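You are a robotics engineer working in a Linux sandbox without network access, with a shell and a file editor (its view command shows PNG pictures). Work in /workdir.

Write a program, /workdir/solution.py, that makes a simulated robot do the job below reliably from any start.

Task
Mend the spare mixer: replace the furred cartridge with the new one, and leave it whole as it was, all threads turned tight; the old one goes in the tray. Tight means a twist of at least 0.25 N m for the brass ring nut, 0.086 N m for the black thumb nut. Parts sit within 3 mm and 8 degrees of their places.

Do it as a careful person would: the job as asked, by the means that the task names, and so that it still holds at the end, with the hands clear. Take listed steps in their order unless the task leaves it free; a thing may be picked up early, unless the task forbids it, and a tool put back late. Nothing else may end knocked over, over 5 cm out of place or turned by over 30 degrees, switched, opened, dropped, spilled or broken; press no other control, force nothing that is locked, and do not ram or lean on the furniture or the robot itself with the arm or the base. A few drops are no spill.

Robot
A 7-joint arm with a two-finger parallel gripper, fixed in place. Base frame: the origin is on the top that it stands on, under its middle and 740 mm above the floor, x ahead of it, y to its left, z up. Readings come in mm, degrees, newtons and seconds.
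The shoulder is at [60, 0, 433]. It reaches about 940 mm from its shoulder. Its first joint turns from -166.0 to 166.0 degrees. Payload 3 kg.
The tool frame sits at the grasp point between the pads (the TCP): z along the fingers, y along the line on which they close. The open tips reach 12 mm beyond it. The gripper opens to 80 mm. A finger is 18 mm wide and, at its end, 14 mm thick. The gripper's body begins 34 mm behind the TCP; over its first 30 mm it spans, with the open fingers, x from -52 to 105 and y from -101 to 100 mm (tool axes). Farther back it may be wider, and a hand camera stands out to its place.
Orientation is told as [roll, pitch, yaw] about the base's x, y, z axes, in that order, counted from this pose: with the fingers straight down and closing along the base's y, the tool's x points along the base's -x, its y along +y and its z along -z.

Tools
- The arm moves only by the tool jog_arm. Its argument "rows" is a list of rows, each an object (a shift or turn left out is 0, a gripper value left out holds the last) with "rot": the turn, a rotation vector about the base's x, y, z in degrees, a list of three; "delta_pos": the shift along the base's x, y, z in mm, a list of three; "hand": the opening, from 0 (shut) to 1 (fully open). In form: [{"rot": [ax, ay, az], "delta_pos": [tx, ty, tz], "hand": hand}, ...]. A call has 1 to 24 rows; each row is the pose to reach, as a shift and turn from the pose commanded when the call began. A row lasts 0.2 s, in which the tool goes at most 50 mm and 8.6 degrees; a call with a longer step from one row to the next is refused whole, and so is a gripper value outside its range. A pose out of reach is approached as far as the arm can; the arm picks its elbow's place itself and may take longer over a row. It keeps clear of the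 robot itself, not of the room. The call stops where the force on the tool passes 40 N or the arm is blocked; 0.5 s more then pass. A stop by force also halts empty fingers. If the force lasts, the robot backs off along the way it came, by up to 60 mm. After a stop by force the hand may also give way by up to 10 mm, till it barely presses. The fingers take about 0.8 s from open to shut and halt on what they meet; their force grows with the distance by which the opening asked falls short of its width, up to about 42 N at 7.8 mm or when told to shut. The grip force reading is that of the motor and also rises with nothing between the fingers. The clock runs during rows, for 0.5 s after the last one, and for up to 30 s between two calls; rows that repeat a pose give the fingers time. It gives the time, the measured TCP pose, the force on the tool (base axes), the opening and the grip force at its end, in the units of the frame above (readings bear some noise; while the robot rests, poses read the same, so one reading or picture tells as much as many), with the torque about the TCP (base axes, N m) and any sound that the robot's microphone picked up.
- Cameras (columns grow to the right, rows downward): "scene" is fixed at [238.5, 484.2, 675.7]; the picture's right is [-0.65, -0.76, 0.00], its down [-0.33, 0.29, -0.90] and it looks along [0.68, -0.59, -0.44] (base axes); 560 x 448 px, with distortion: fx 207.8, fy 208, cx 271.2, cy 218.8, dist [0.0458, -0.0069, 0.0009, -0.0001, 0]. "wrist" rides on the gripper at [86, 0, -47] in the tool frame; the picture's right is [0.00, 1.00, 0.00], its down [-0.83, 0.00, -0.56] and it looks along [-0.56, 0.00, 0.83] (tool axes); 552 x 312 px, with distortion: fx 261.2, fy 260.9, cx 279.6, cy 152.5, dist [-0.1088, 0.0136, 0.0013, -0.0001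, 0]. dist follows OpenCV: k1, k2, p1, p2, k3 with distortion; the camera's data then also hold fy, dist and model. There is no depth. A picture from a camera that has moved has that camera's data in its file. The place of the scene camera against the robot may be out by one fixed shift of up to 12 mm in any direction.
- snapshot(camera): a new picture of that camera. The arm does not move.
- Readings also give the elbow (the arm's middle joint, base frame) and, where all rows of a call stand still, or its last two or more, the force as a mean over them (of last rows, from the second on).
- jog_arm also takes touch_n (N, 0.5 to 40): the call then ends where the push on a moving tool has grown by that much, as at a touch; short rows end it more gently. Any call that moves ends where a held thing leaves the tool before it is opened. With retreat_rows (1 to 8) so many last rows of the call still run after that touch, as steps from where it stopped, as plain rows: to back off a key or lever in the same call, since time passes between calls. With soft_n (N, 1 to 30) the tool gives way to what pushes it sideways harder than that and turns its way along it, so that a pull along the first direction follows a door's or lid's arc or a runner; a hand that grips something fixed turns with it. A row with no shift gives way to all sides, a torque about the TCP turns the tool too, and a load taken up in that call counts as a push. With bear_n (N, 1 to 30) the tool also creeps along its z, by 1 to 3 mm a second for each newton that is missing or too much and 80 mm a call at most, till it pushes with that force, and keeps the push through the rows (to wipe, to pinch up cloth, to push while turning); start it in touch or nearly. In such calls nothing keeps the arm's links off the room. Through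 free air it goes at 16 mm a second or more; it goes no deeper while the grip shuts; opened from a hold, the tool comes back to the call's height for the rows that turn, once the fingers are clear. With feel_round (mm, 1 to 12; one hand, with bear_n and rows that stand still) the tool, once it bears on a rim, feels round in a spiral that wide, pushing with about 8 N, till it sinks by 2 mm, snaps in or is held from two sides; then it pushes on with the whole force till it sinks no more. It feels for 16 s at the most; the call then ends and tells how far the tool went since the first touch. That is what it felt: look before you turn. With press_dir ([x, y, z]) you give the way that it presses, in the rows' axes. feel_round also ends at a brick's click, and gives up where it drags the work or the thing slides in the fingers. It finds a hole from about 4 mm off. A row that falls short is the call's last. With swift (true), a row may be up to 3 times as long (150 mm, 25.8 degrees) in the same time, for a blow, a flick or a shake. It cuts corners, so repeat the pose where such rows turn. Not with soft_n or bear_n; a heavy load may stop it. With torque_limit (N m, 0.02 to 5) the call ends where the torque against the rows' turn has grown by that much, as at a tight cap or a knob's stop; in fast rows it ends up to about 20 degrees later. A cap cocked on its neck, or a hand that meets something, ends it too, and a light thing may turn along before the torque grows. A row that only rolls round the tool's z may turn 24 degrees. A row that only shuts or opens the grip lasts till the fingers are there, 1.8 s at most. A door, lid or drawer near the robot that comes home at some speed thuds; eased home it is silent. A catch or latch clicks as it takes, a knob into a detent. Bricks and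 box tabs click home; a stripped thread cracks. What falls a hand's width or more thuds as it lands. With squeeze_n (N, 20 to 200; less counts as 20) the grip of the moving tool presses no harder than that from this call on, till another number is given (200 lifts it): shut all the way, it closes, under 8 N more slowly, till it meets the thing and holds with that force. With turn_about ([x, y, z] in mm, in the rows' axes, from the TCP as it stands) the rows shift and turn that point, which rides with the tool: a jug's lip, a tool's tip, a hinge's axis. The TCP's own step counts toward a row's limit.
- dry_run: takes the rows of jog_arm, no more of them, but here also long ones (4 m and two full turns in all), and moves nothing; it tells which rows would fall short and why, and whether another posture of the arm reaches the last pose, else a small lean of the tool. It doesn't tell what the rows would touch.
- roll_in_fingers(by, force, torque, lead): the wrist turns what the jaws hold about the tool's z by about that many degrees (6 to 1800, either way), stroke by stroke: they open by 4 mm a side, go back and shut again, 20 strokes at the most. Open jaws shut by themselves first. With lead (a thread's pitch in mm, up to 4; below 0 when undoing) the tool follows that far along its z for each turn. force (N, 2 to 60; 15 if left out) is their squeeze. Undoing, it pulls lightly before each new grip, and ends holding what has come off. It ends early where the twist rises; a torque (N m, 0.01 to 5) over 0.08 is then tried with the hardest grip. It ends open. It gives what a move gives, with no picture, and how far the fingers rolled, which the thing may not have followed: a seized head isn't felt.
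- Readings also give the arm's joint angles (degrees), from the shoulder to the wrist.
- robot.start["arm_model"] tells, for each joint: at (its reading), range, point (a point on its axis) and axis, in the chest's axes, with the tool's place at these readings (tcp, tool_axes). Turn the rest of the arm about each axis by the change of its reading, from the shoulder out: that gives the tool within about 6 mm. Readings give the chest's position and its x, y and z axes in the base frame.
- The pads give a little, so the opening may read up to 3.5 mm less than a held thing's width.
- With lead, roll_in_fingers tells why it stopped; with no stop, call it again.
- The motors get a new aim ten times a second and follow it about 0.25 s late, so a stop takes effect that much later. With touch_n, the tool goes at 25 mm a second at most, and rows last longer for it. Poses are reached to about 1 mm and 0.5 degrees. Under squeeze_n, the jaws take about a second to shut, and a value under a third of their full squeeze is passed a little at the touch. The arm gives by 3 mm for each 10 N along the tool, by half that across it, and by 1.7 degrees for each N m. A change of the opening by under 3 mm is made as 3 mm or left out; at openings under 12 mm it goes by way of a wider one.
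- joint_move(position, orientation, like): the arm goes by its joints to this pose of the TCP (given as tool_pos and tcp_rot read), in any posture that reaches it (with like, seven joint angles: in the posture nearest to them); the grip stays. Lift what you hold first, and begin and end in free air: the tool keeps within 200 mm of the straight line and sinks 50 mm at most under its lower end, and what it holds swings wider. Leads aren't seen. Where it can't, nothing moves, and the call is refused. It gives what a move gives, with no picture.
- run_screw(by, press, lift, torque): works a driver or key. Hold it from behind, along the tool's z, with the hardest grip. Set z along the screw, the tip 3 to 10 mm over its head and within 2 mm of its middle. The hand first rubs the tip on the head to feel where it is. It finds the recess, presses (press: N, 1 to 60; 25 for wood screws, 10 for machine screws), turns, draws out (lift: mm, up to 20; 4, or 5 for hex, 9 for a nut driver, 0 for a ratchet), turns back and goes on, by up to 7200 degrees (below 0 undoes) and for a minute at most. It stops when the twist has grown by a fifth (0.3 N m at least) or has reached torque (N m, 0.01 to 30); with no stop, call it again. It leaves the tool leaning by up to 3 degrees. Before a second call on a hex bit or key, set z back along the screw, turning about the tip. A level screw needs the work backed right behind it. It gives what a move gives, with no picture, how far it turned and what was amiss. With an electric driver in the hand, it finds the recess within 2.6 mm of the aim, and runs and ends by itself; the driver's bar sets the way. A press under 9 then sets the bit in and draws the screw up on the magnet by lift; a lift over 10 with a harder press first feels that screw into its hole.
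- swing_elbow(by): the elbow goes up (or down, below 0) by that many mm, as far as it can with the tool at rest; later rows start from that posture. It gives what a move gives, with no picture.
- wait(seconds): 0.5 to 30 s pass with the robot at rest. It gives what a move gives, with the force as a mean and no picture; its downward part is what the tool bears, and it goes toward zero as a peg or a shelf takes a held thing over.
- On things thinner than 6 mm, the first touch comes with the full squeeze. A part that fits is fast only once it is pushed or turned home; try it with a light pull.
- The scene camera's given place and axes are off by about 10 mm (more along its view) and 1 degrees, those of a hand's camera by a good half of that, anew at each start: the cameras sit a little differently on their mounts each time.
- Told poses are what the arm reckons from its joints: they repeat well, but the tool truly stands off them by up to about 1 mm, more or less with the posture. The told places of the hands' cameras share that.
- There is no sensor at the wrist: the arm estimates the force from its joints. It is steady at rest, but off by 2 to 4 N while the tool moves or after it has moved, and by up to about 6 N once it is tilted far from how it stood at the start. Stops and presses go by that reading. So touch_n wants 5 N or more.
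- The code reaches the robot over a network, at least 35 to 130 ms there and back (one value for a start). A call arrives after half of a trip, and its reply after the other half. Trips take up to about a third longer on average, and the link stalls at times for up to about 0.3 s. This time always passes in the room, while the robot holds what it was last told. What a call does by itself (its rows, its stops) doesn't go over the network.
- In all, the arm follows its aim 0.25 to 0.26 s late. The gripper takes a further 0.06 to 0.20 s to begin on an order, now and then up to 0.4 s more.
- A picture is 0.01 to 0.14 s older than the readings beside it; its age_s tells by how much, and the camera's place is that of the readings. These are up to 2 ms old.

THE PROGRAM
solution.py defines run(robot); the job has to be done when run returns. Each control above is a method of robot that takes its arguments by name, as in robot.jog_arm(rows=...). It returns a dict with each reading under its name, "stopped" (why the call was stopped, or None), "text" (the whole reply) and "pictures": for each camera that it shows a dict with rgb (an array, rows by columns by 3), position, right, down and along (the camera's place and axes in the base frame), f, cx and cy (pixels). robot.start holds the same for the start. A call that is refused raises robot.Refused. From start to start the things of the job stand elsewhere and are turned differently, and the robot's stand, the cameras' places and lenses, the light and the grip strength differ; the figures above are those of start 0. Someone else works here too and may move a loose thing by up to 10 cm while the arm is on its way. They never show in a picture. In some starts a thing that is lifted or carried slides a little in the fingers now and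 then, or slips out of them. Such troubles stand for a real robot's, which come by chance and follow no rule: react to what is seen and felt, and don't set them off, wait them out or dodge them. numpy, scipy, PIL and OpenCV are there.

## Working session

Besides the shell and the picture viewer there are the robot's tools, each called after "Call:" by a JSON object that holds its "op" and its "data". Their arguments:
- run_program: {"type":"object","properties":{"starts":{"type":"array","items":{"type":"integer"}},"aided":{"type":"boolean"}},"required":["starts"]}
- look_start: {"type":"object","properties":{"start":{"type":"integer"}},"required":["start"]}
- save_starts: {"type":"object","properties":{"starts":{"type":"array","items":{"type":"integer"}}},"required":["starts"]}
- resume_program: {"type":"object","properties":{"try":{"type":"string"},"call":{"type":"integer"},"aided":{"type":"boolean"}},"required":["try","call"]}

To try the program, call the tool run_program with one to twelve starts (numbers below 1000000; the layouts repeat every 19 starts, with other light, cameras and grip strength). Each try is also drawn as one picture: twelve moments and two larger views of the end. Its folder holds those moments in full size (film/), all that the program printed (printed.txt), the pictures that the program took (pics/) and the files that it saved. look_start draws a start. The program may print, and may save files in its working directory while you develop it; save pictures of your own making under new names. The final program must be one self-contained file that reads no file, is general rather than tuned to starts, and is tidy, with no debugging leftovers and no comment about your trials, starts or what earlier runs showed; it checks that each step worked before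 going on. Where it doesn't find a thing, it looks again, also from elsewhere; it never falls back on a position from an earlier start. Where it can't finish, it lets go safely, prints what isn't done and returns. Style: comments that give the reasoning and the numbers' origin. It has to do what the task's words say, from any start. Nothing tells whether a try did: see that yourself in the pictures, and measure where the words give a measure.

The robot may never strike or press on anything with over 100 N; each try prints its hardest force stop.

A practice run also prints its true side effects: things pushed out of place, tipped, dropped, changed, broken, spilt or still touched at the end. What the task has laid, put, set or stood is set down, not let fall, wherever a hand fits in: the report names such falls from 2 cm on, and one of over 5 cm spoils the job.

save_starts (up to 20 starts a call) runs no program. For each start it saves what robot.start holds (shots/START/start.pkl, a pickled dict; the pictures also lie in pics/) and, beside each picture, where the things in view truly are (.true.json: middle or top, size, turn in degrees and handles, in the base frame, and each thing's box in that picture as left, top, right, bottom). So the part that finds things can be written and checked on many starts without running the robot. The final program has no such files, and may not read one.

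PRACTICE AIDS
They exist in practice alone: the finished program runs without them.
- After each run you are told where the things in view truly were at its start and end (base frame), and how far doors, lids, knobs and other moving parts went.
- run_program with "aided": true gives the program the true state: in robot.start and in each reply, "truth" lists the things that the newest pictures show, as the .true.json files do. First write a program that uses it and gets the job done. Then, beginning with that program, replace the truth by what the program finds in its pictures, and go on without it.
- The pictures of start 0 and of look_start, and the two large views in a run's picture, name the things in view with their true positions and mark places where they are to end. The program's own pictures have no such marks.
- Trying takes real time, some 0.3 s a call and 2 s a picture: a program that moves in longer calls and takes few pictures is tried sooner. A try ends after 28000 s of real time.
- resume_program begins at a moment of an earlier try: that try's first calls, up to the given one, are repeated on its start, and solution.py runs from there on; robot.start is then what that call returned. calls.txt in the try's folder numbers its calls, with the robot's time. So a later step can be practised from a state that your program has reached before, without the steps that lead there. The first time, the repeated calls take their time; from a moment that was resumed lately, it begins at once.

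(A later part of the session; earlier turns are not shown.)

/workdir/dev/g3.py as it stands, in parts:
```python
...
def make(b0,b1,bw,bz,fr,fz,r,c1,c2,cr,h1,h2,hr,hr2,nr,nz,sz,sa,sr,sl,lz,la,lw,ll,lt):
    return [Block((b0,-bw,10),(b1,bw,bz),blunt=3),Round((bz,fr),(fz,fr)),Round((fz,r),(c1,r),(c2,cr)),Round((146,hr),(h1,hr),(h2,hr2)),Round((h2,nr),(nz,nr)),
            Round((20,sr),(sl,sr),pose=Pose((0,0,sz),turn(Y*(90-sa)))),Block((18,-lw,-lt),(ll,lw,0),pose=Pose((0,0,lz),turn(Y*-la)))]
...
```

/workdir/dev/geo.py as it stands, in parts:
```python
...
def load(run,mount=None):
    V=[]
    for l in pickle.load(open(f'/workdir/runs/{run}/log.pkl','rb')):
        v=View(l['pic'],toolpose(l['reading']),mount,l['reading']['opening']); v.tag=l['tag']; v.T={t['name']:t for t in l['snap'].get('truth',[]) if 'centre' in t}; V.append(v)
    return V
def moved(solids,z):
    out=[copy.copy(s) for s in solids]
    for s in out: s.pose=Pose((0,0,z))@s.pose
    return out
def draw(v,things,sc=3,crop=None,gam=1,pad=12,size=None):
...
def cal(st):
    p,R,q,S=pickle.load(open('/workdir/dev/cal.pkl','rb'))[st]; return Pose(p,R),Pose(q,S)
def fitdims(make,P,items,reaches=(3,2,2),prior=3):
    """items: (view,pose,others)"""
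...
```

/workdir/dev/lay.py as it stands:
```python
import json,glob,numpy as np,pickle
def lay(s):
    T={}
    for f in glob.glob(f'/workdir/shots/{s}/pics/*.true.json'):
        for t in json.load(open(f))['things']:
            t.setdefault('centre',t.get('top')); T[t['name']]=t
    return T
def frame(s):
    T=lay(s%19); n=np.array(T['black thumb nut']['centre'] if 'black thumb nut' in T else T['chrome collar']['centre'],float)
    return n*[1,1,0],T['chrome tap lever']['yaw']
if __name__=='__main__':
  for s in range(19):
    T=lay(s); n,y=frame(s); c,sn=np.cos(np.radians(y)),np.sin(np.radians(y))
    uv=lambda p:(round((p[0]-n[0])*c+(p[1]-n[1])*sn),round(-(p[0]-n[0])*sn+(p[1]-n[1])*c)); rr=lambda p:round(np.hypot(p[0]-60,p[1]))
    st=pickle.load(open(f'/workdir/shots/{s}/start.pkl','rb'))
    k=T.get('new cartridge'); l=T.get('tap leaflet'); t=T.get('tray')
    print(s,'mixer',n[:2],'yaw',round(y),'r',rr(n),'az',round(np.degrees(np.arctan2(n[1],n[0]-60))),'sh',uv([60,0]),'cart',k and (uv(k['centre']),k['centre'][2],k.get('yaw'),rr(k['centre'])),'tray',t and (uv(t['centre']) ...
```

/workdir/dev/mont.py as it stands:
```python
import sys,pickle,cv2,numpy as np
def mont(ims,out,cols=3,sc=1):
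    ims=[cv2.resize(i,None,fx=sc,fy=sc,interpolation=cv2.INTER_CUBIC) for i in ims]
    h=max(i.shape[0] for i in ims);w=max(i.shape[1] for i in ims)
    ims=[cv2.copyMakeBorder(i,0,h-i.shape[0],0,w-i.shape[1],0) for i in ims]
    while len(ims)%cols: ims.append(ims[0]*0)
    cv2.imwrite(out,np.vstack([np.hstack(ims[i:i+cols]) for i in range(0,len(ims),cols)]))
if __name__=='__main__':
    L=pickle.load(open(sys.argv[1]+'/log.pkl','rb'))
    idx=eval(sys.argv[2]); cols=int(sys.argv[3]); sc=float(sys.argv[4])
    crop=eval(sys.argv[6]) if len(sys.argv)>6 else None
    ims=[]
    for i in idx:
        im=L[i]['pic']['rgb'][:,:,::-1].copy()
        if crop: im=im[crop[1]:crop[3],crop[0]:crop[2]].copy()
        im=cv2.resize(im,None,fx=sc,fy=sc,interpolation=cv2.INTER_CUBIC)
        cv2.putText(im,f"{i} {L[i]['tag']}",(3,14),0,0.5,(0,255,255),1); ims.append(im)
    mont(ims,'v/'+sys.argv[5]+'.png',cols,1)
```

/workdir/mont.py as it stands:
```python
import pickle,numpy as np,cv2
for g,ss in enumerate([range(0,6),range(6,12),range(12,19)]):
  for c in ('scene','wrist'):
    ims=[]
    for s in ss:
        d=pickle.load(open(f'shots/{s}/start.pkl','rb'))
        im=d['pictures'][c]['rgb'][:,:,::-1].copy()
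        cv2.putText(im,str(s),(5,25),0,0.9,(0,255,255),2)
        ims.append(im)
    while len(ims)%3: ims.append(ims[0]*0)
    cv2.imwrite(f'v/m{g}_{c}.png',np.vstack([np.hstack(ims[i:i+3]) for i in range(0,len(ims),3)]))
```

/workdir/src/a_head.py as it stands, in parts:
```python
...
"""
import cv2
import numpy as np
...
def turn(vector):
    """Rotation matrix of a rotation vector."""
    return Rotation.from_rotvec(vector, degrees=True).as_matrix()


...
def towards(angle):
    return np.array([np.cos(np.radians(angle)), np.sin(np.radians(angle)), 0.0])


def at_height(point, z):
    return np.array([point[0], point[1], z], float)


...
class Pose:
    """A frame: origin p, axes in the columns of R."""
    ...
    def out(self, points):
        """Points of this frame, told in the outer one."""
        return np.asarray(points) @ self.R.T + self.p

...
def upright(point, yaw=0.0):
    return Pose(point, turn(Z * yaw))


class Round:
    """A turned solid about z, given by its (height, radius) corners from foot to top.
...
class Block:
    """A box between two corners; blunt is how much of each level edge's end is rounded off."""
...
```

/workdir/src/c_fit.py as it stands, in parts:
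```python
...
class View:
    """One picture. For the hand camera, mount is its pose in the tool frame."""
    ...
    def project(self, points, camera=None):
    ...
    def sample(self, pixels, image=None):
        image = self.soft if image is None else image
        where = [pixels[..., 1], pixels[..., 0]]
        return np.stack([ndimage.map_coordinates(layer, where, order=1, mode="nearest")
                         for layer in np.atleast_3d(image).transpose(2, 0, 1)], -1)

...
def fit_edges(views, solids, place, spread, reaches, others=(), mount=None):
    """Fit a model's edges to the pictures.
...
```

View /workdir/v/a.png

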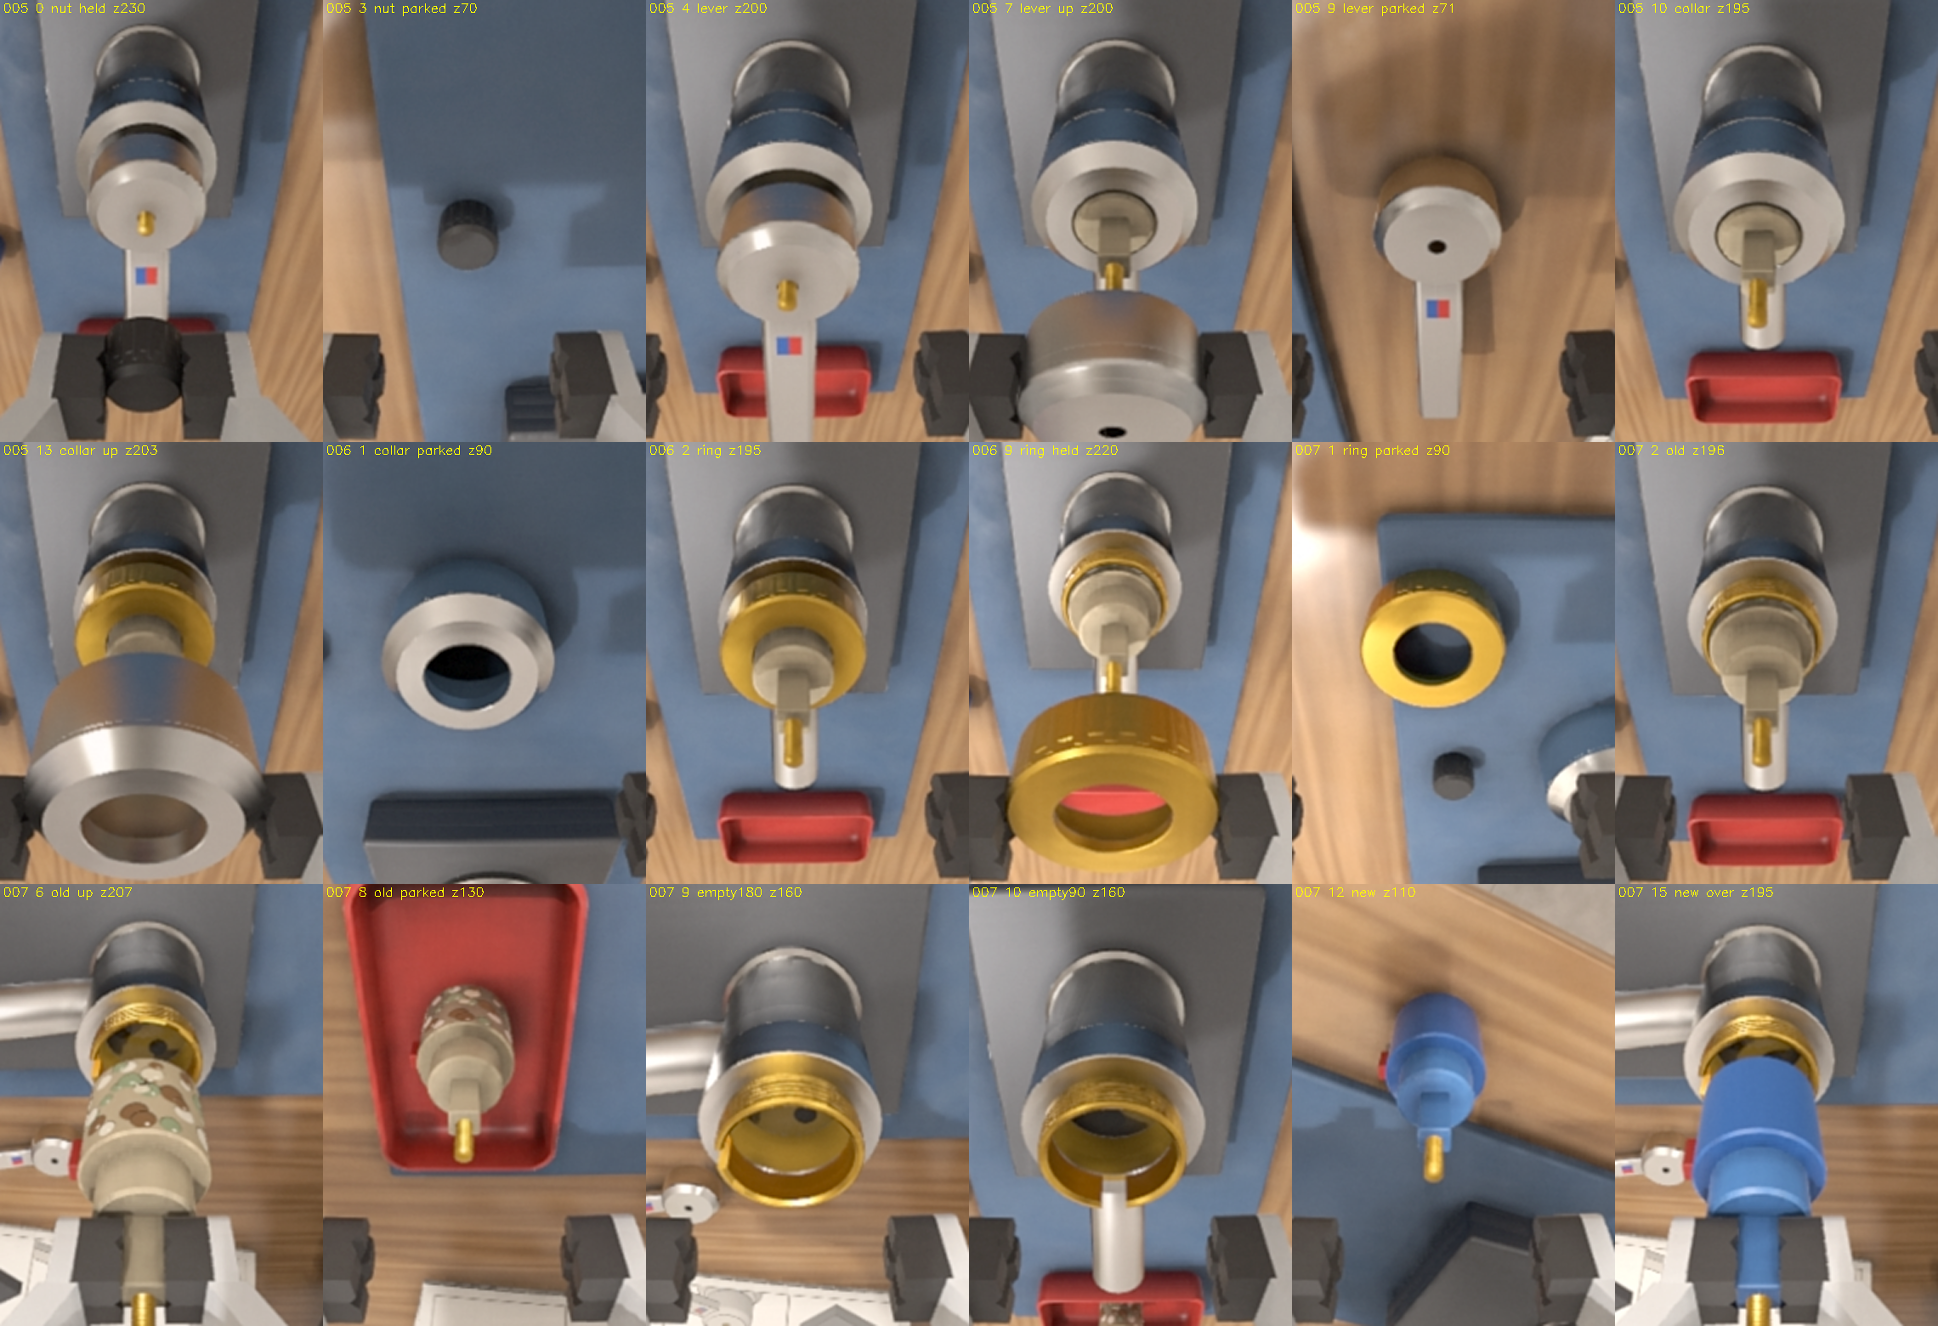

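```bash
cd /workdir && cat > dev/g5.py <<'E'
exec(open('dev/geo.py').read())
m,pose=cal(3)
A={r:load(r+'_start3',m) for r in ('002','005','006','007','008','009','010')}
ims=[]
body=[Round((34,27.2),(113,27.2))]
# neck
def neck(br,bz,nr,nz,nb): return [Round((60,br),(bz,br)),Round((bz,nr),(nz,nr),bore=nb)]
it=[(A['007'][i],pose,[]) for i in (9,10,11)]
P=fitdims(neck,dict(br=27,bz=113,nr=20,nz=125,nb=18),it,(6,4,3,2)); ims+=[draw(v,[(neck(**P),p)],crop='auto',gam=.8,size=460) for v,p,_ in it[:2]]
# cartridge
def cart(r,z1,r2,z2,w,w2,z3,r3,z4,l0,l1,lr,lw): return [Round((0,r),(z1,r)),Round((z1,r2),(z2,r2)),Block((-w,-w2,z2),(w,w2,z3)),Round((z3,r3),(z4,r3)),Block((r-.5,-lw,l0),(lr,lw,l1))]
P=dict(r=17.5,z1=35,r2=12,z2=48,w=5,w2=5,z3=68,r3=2,z4=80,l0=20,l1=31,lr=20.5,lw=3)
VV=A['002'][11:17]+[A['007'][12]]; t=VV[0].T['new cartridge']; p0=upright(at_height(t['centre'],0)-1.5*towards(t['yaw']),t['yaw'])
for k in range(2):
    place=lambda x: upright(p0.p+[x[0],x[1],0],p0.yaw+x[2]); x,s=fit_edges(VV,cart(**P),place,[2,2,3],[3,2,2]); print(x,s)
    it=[(v,place(x),[]) for v in VV]
    P=fitdims(cart,P,it,(3,2,2))
ims+=[draw(v,[(cart(**P),p)],crop='auto',gam=.8,size=460) for v,p,_ in it[-3:]]
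def ring(r,z0,z1,b): return [Round((z0,r),(z1,r),bore=b)]
it=[(A['006'][2],pose,[(moved(cart(**P),95),pose)])]
Q=fitdims(ring,dict(r=23.5,z0=117,z1=133,b=13),it); ims+=[draw(v,[(ring(**Q)+moved(cart(**P),95)+body,p)],crop='auto',gam=.8,size=460) for v,p,_ in it]
def one(v,name,z,make,P):
    t=v.T[name]; p0=upright(at_height(t['centre'],z)-('lever' in name)*33.5*towards(t['yaw']),t['yaw'])
    for k in range(2):
        place=lambda x: upright(p0.p+[x[0],x[1],0],p0.yaw+x[2]); x,s=fit_edges([v],make(**P),place,[2,2,3],[4,3,2,2]); print(name,x.round(2),s)
        P=fitdims(make,P,[(v,place(x),[])],prior=1)
    ims.append(draw(v,[(make(**P),place(x))],crop='auto',gam=.8,size=460))
one(A['007'][1],'brass ring nut',10,lambda r,z1,b:ring(r,0,z1,b),dict(r=23.5,z1=16,b=13))
one(A['006'][1],'chrome collar',10,lambda r,z1,r2,b:[Round((0,r),(z1,r),(28.6,r2),bore=b)],dict(r=26.7,z1=22.7,r2=21.5,b=13))
one(A['005'][9],'chrome tap lever',0,lambda b,lz,ll,lw:[Round((0,20),(17.2,20),(21.4,16.2),bore=b),Block((18,-lw,-4),(ll,lw,0),pose=Pose((0,0,lz),turn(Y*-10.2)))],dict(b=2.7,lz=13.2,ll=87.2,lw=8.3))
one(A['005'][3],'black thumb nut',10,lambda r,z:[Round((0,r),(z,r))],dict(r=9,z=13))
it=[]
for st in (19,20,23,28):
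    m,pose=cal(st); it+=[(v,pose@Pose((275,0,10)),[([Round((0,28),(180,28)),Block((0,-15,50),(120,15,180))],pose)]) for v in load(f'012_start{st}',m)]
def tray(a,b,z): return [Block((-a,-b,z-.2),(a,b,z),blunt=10)]
P=fitdims(tray,dict(a=39,b=65,z=28),it,(5,3,2)); ims+=[draw(v,[(tray(**P),p)],crop='auto',gam=.8,size=460) for v,p,_ in (it[9],it[20])]
mont(ims,'v/a.png',4)
E
python dev/g5.py
```

```text
br=27.5(0.0) bz=113.3(0.1) nr=20.8(0.0) nz=124.8(0.1) nb=18.4(0.1) score 0.67
[-0.71481545  0.55186586  0.76586674] 0.5455166697502136
r=17.2(0.0) z1=35.7(0.2) r2=12.7(0.1) z2=47.8(0.1) w=4.6(0.1) w2=4.0(0.1) z3=67.4(0.2) r3=2.4(0.1) z4=79.8(0.3) l0=21.1(0.7) l1=31.2(0.7) lr=20.6(0.2) lw=2.8(0.2) score 0.73
[-0.81098971  0.52384702  0.63489328] 0.744421660900116
r=17.3(0.0) z1=35.7(0.2) r2=12.7(0.1) z2=47.8(0.2) w=4.6(0.1) w2=4.0(0.1) z3=67.4(0.2) r3=2.4(0.1) z4=79.9(0.3) l0=21.1(0.7) l1=31.5(0.6) lr=20.6(0.2) lw=2.7(0.2) score 0.74
r=23.8(0.1) z0=116.7(0.4) z1=132.4(0.2) b=13.0(0.2) score 0.63
brass ring nut [ 0.59 -0.22 -0.  ] 0.7042165994644165
r=23.9(0.1) z1=16.1(0.1) b=13.1(0.1) score 0.78
brass ring nut [ 0.72 -0.22 -0.  ] 0.7982852458953857
r=24.0(0.1) z1=16.0(0.1) b=13.1(0.1) score 0.82
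chrome collar [-0.13 -0.48 -0.  ] 0.5169689059257507
r=27.1(0.1) z1=23.3(0.2) r2=22.0(0.1) b=13.3(0.1) score 0.52
chrome collar [ 0.36  0.06 -0.  ] 0.6968149542808533
r=27.6(0.0) z1=22.9(0.1) r2=22.0(0.1) b=13.6(0.1) score 0.87
chrome tap lever [0.08 0.24 0.86] 0.7735826969146729
b=2.7(0.2) lz=14.3(0.6) ll=88.0(0.8) lw=7.9(0.1) score 0.84
chrome tap lever [0.03 0.25 0.76] 0.8319737911224365
b=2.7(0.2) lz=14.2(0.6) ll=88.1(0.8) lw=7.9(0.1) score 0.84
black thumb nut [ 0.09  0.88 -0.  ] 0.8695651888847351
r=9.2(0.1) z=12.9(0.2) score 0.93
black thumb nut [-0.    0.97 -0.  ] 0.9420289993286133
r=9.2(0.1) z=12.8(0.2) score 0.93
a=38.7(0.0) b=65.4(0.1) z=28.3(0.0) score 0.72
```

View /workdir/v/a.png

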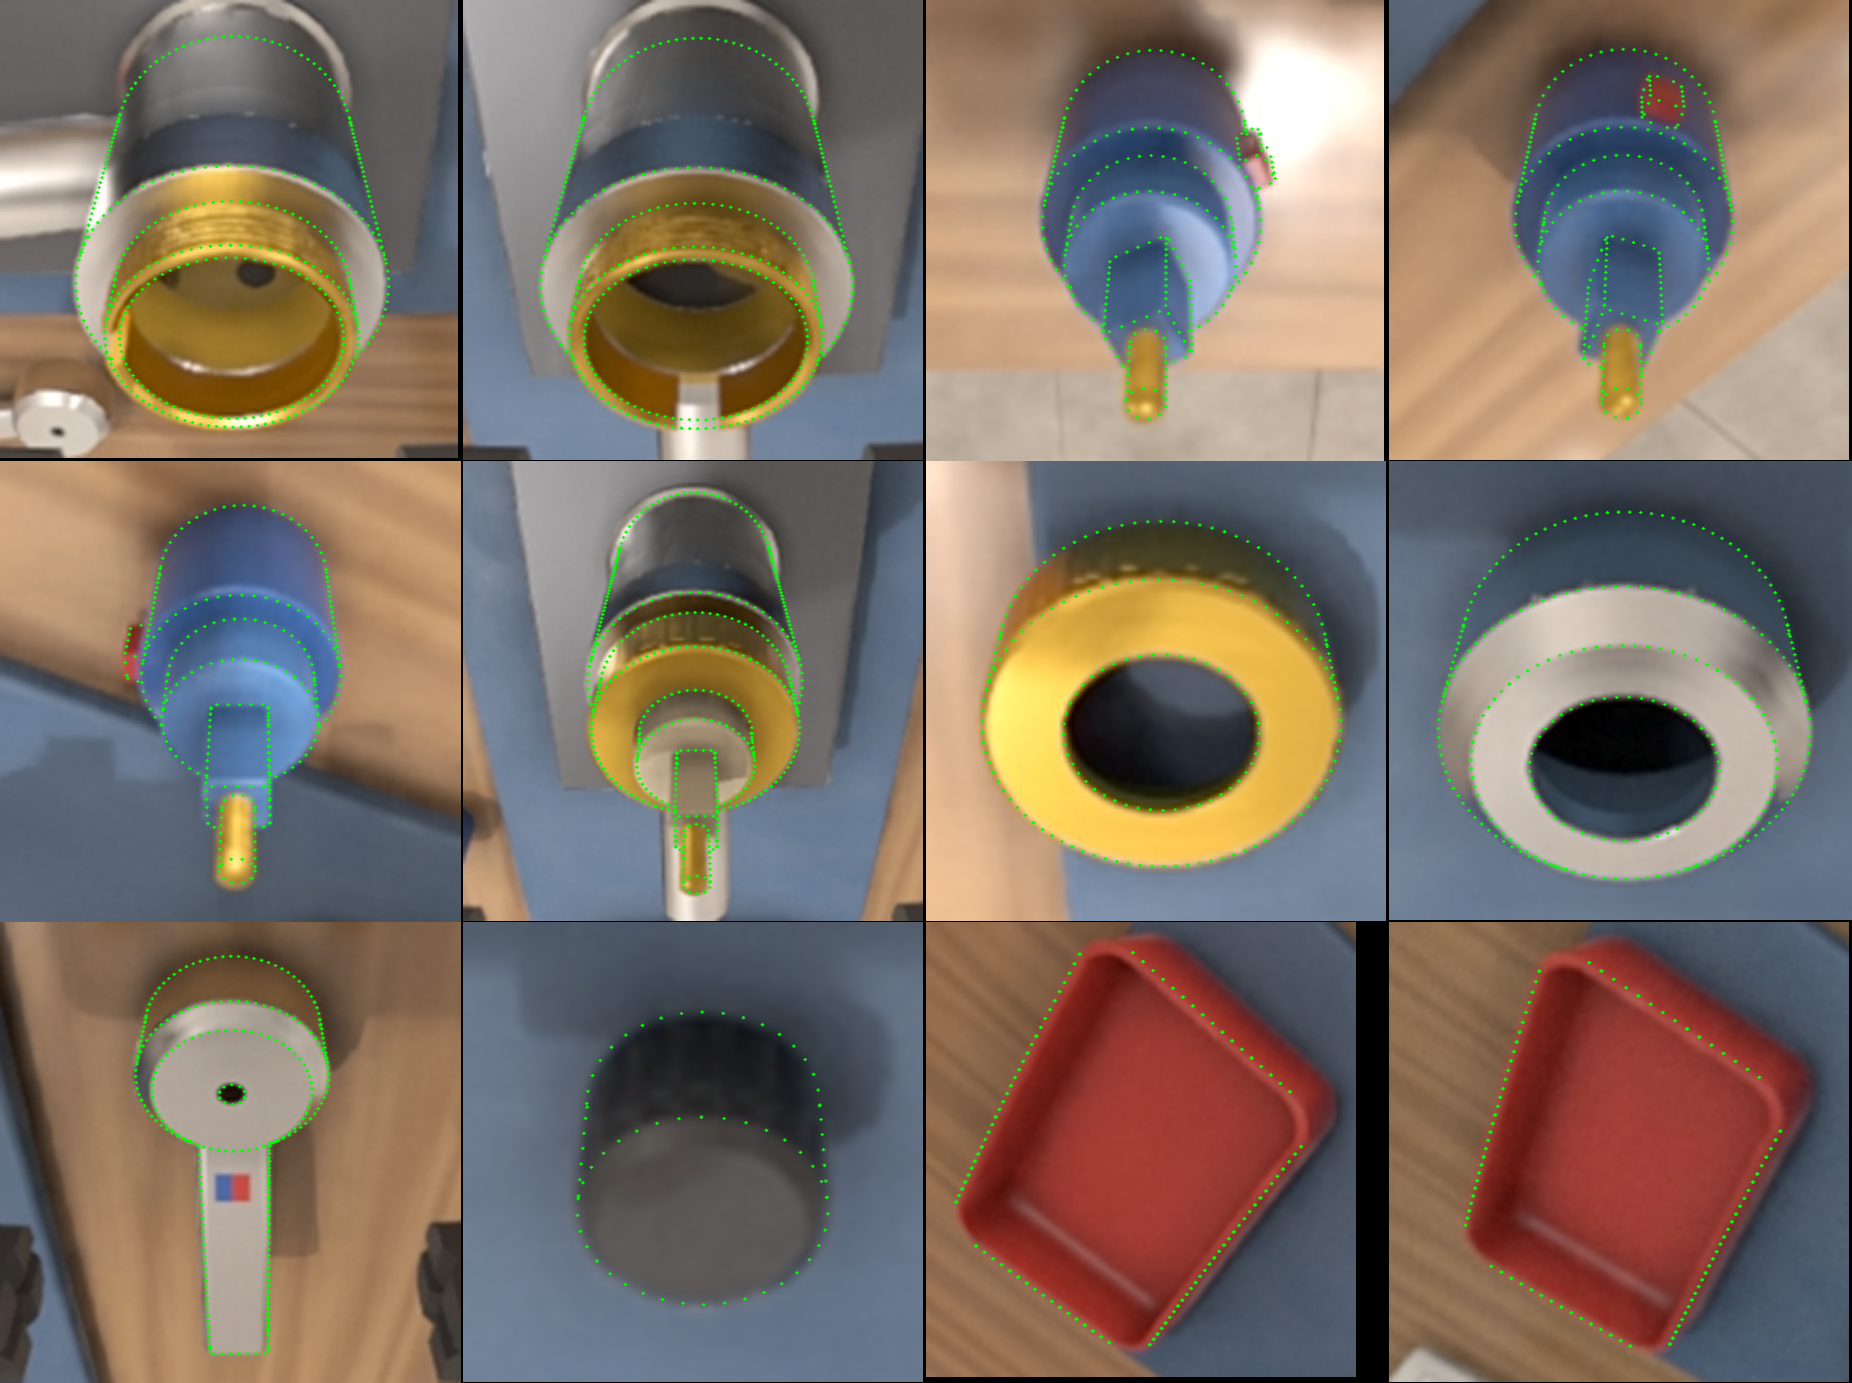

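```bash
cd /workdir
cat > src/b_models.py <<'E'


# ---------------------------------------------------------------- the things
# Sizes are measured from pictures. The mixer's frame has its origin on the table under
# the axis of the body and x along the spout; a part's frame has it in the part's foot.

def lifted(solids, z):
    """The same solids, z higher."""
    solids = [copy.copy(solid) for solid in solids]
    for solid in solids:
        solid.pose = Pose(Z * z) @ solid.pose
    return solids


BOARD_TOP = 10.0
BOARD = Block((-260, -100, 0), (320, 100, BOARD_TOP), blunt=8)
BODY = [Block((-53.4, -59.1, BOARD_TOP), (104.9, 59.1, 34.6), blunt=3),
        Round((34.6, 29.2), (36, 27.2), (113.3, 27.3)),
        Round((20, 11.2), (117.4, 11.2), pose=Pose(Z * 67.2, turn(Y * 78.5)))]
NECK = Round((113.3, 20.8), (124.8, 20.8), bore=18.4)
TRAY = Block((-39, -65, 0), (39, 65, 28.3), blunt=10)
TRAY_FLOOR = 4.0

THUMB_NUT = [Round((0, 9.1), (12.8, 9.1))]
LEVER = [Round((0, 19.9), (17.3, 19.9), (21.6, 16.2), bore=2.7),
         Block((18, -8.1, -4), (87.5, 8.1, 0), pose=Pose(Z * 13.3, turn(Y * -10.2)))]
COLLAR = [Round((0, 27.3), (22.7, 27.3), (28.7, 21.7), bore=13.5)]
RING_NUT = [Round((0, 23.9), (16, 23.9), bore=13.1)]
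CARTRIDGE = [Round((0, 17.3), (35.7, 17.3)), Round((35.7, 12.7), (47.8, 12.7)),
             Block((-4.6, -4, 47.8), (4.6, 4, 67.4)), Round((67.4, 2.4), (80, 2.4)),
             Block((16.8, -2.7, 21), (20.6, 2.7, 31.5))]


def finger_solids(opening):
    half = opening / 2
    boxes = [((-10, -0.5, -10), (10, 15, 13)), ((-12, 8, -22), (12, 24, -10)), ((-12, 14, -40), (12, 32, -22))]
    return [Block(*np.sort([(x, side * (half + y), z) for x, y, z in box], axis=0))
            for box in boxes for side in (-1, 1)]
E
sed -i 's/^import cv2/import copy\n\nimport cv2/' src/a_head.py
cat > dev/g6.py <<'E'
exec(open('dev/geo.py').read())
from lay import lay
def ch(c): c=np.array(c)+4; return f'{np.log(c[0]/c[1]):5.2f},{np.log(c[2]/c[1]):5.2f},{c[1]-4:3.0f}'
ims=[]
for st in (19,20,21,23,24,25,28,29,30,31):
    m,pose=cal(st); V=load(f'012_start{st}',m); v=V[0]; k=lay(st%19)['new cartridge']['centre']
    S=lambda v,P: np.median(v.sample(v.project(pose.out(np.array(P,float)))),0)
    sc=View(pickle.load(open(f'shots/{st%19}/start.pkl','rb'))['pictures']['scene'])
    B=[(u,w,10) for u in range(-130,230,20) for w in (-80,-70,70,80)]
    print(st,'board',ch(S(v,B)),'|lo',ch(S(V[5],B)),'|wood',ch(S(v,[(u,-140,0) for u in range(-100,300,10)])),'|tray',ch(S(v,[(275,0,14)])),'|cart',ch(V[8].sample(V[8].project(np.array([k])))[0]),'|hub',ch(S(V[5],[(0,13,167),(0,-13,167)])),'|nut',ch(S(V[5],[(0,0,180)])),'|sc',ch(S(sc,B)))
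    ims.append(draw(v,[],1))
mont(ims,'v/a.png',3,1.1)
E
python dev/g6.py
```

```text
19 board -0.14, 0.18, 59 |lo -0.11, 0.15, 61 |wood  0.30,-0.25, 97 |tray  1.01,-0.12, 45 |cart -0.39, 0.39, 45 |hub  0.13,-0.10, 89 |nut  0.13,-0.06, 31 |sc -0.16, 0.13, 64
20 board -0.18, 0.18, 79 |lo -0.19, 0.14, 76 |wood  0.23,-0.25,126 |tray  0.93,-0.12, 62 |cart -0.35, 0.34, 98 |hub  0.06,-0.09,106 |nut  0.05,-0.06, 36 |sc -0.14, 0.18, 74
21 board -0.14, 0.16, 80 |lo -0.12, 0.14, 81 |wood  0.26,-0.27,128 |tray  1.01,-0.12, 58 |cart -0.43, 0.38, 63 |hub  0.11,-0.12,118 |nut  0.09,-0.09, 42 |sc -0.15, 0.14, 72
23 board -0.21, 0.19, 66 |lo -0.15, 0.17, 69 |wood  0.23,-0.22,107 |tray  0.90,-0.08, 53 |cart -0.36, 0.37, 83 |hub  0.05,-0.10,103 |nut  0.01,-0.06, 33 |sc -0.11, 0.13, 68
24 board -0.15, 0.20, 97 |lo -0.16, 0.22, 88 |wood  0.24,-0.25,160 |tray  0.90,-0.06, 80 |cart -0.44, 0.44, 91 |hub  0.09,-0.07,130 |nut  0.10,-0.02, 45 |sc -0.17, 0.15, 67
25 board -0.07, 0.12, 80 |lo -0.06, 0.09, 83 |wood  0.31,-0.31,133 |tray  1.00,-0.16, 67 |cart -0.39, 0.43, 49 |hub  0.18,-0.14,112 |nut  0.17,-0.14, 36 |sc -0.09, 0.12, 78
28 board -0.15, 0.12, 74 |lo -0.12, 0.12, 73 |wood  0.25,-0.31,123 |tray  0.91,-0.15, 63 |cart -0.52, 0.38, 67 |hub  0.10,-0.16,105 |nut  0.11,-0.13, 37 |sc -0.23, 0.23, 76
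29 board -0.14, 0.13, 79 |lo -0.13, 0.13, 69 |wood  0.27,-0.26,132 |tray  0.94,-0.15, 65 |cart -0.45, 0.40, 53 |hub  0.11,-0.15,105 |nut  0.12,-0.10, 37 |sc -0.11, 0.16, 60
30 board -0.17, 0.15, 92 |lo -0.17, 0.10,105 |wood  0.24,-0.29,152 |tray  0.94,-0.14, 73 |cart -0.47, 0.41, 78 |hub  0.08,-0.11, 92 |nut  0.04,-0.08, 64 |sc -0.16, 0.15, 83
31 board -0.15, 0.15, 72 |lo -0.14, 0.13, 81 |wood  0.28,-0.26,115 |tray  0.90,-0.12, 58 |cart -0.30, 0.31, 95 |hub  0.11,-0.12,110 |nut  0.08,-0.12, 39 |sc -0.09, 0.13, 65
```

View /workdir/v/a.png

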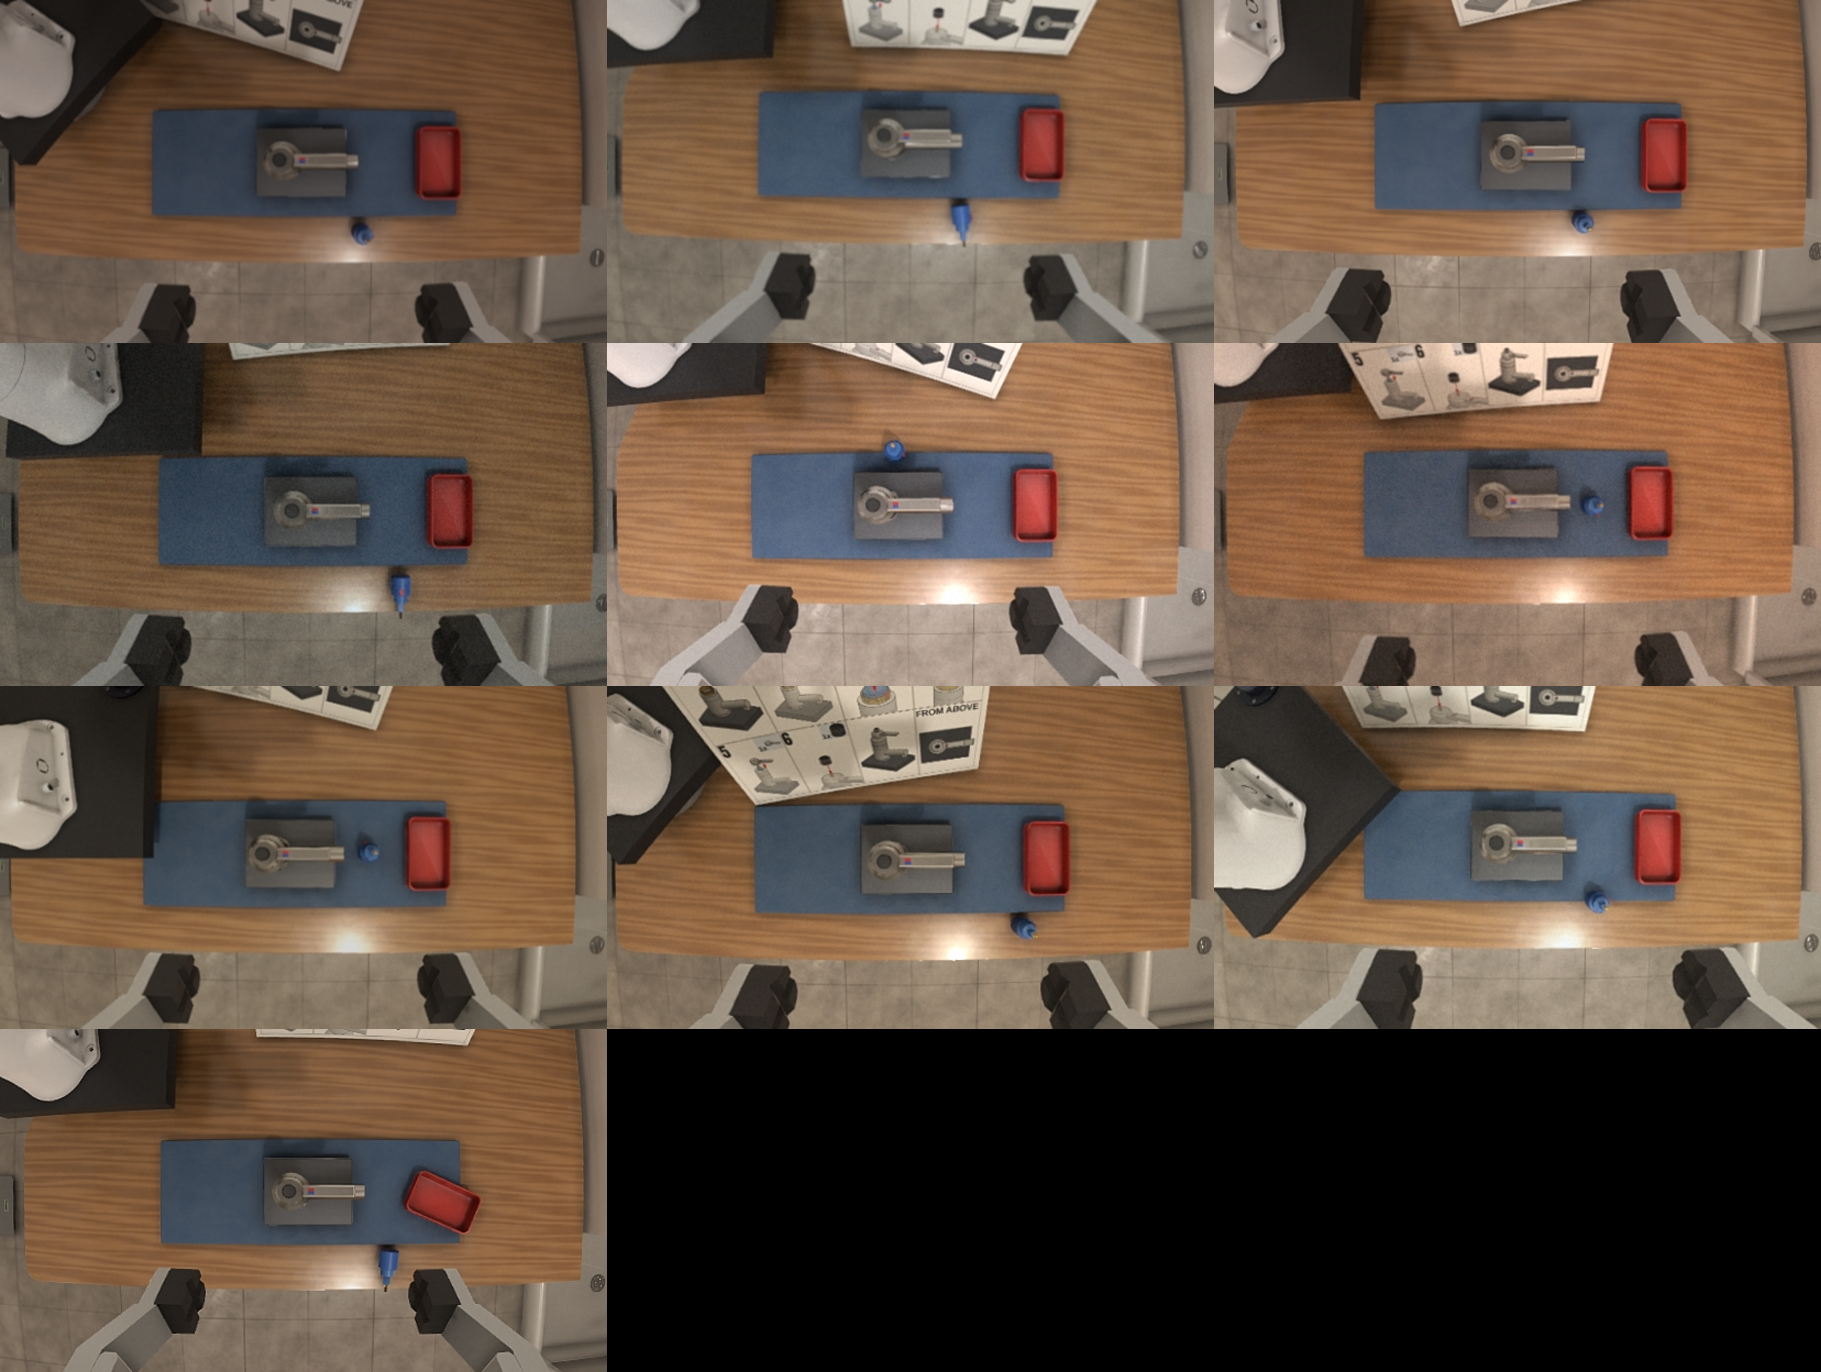

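```bash
cd /workdir && cat > dev/g7.py <<'E'
exec(open('dev/geo.py').read())
def ch(c): c=np.array(c)+4; return f'{np.log(c[0]/c[1]):5.2f},{np.log(c[2]/c[1]):5.2f},{c[1]-4:3.0f}'
m,pose=cal(3)
A={r:load(r+'_start3',m) for r in ('005','006','007')}
def px(r,i,col,x,y): # from montage coordinates
    return A[r][i].soft[int(40+y/1.7),int(190+x/1.7)]
for n,a in dict(board=('005',3,0,140,320),boardsh=('005',3,0,140,100),nuttop=('005',3,0,145,248),nutside=('005',3,0,145,212),wood=('005',9,0,60,350),woodsh=('005',9,0,160,80),hubtop=('005',9,0,120,250),handle=('005',9,0,145,370),hubside=('005',9,0,145,172),coltop=('006',1,0,145,280),colside=('006',1,0,145,135),colbore=('006',1,0,145,225),ringtop=('007',1,0,140,255),ringtop2=('007',1,0,140,165),ringside=('007',1,0,160,140),ringheld=('006',9,0,140,330),oldtop=('007',8,0,165,195),oldside=('007',8,0,145,125),tray=('007',8,0,145,50),newside=('007',12,0,140,130),newtop=('007',12,0,160,215),lug=('007',12,0,91,185),stud=('007',12,0,141,275),pad=('005',0,0,75,380),nutheld=('005',0,0,140,395),plate=('007',9,0,50,30)).items(): print(n,px(*a).round(),ch(px(*a)))
E
python dev/g7.py
```

```text
board [ 86. 104. 130.] -0.18, 0.21,104
boardsh [58. 69. 83.] -0.16, 0.18, 69
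nuttop [71. 68. 65.]  0.04,-0.04, 68
nutside [16. 17. 19.] -0.02, 0.09, 17
wood [157. 116.  82.]  0.29,-0.34,116
woodsh [98. 67. 45.]  0.36,-0.38, 67
hubtop [162. 149. 137.]  0.08,-0.08,149
handle [166. 152. 140.]  0.09,-0.08,152
hubside [88. 59. 34.]  0.37,-0.51, 59
coltop [182. 168. 155.]  0.08,-0.08,168
colside [37. 50. 64.] -0.28, 0.23, 50
colbore [2. 2. 2.] -0.01, 0.02,  2
ringtop [255. 194.  64.]  0.27,-1.07,194
ringtop2 [221. 164.  52.]  0.29,-1.10,164
ringside [47. 44. 24.]  0.07,-0.56, 44
ringheld [136.  96.  29.]  0.34,-1.11, 96
oldtop [146. 126.  96.]  0.15,-0.26,126
oldside [111.  80.  59.]  0.32,-0.29, 80
tray [166.  53.  46.]  1.09,-0.14, 53
newside [ 46.  63. 101.] -0.29, 0.45, 63
newtop [ 74. 114. 169.] -0.41, 0.38,114
lug [167.  61.  65.]  0.96, 0.05, 61
stud [225. 171.  59.]  0.27,-1.01,171
pad [43. 39. 36.]  0.09,-0.07, 39
nutheld [39. 35. 32.]  0.10,-0.07, 35
plate [99. 97. 96.]  0.02,-0.01, 97
```

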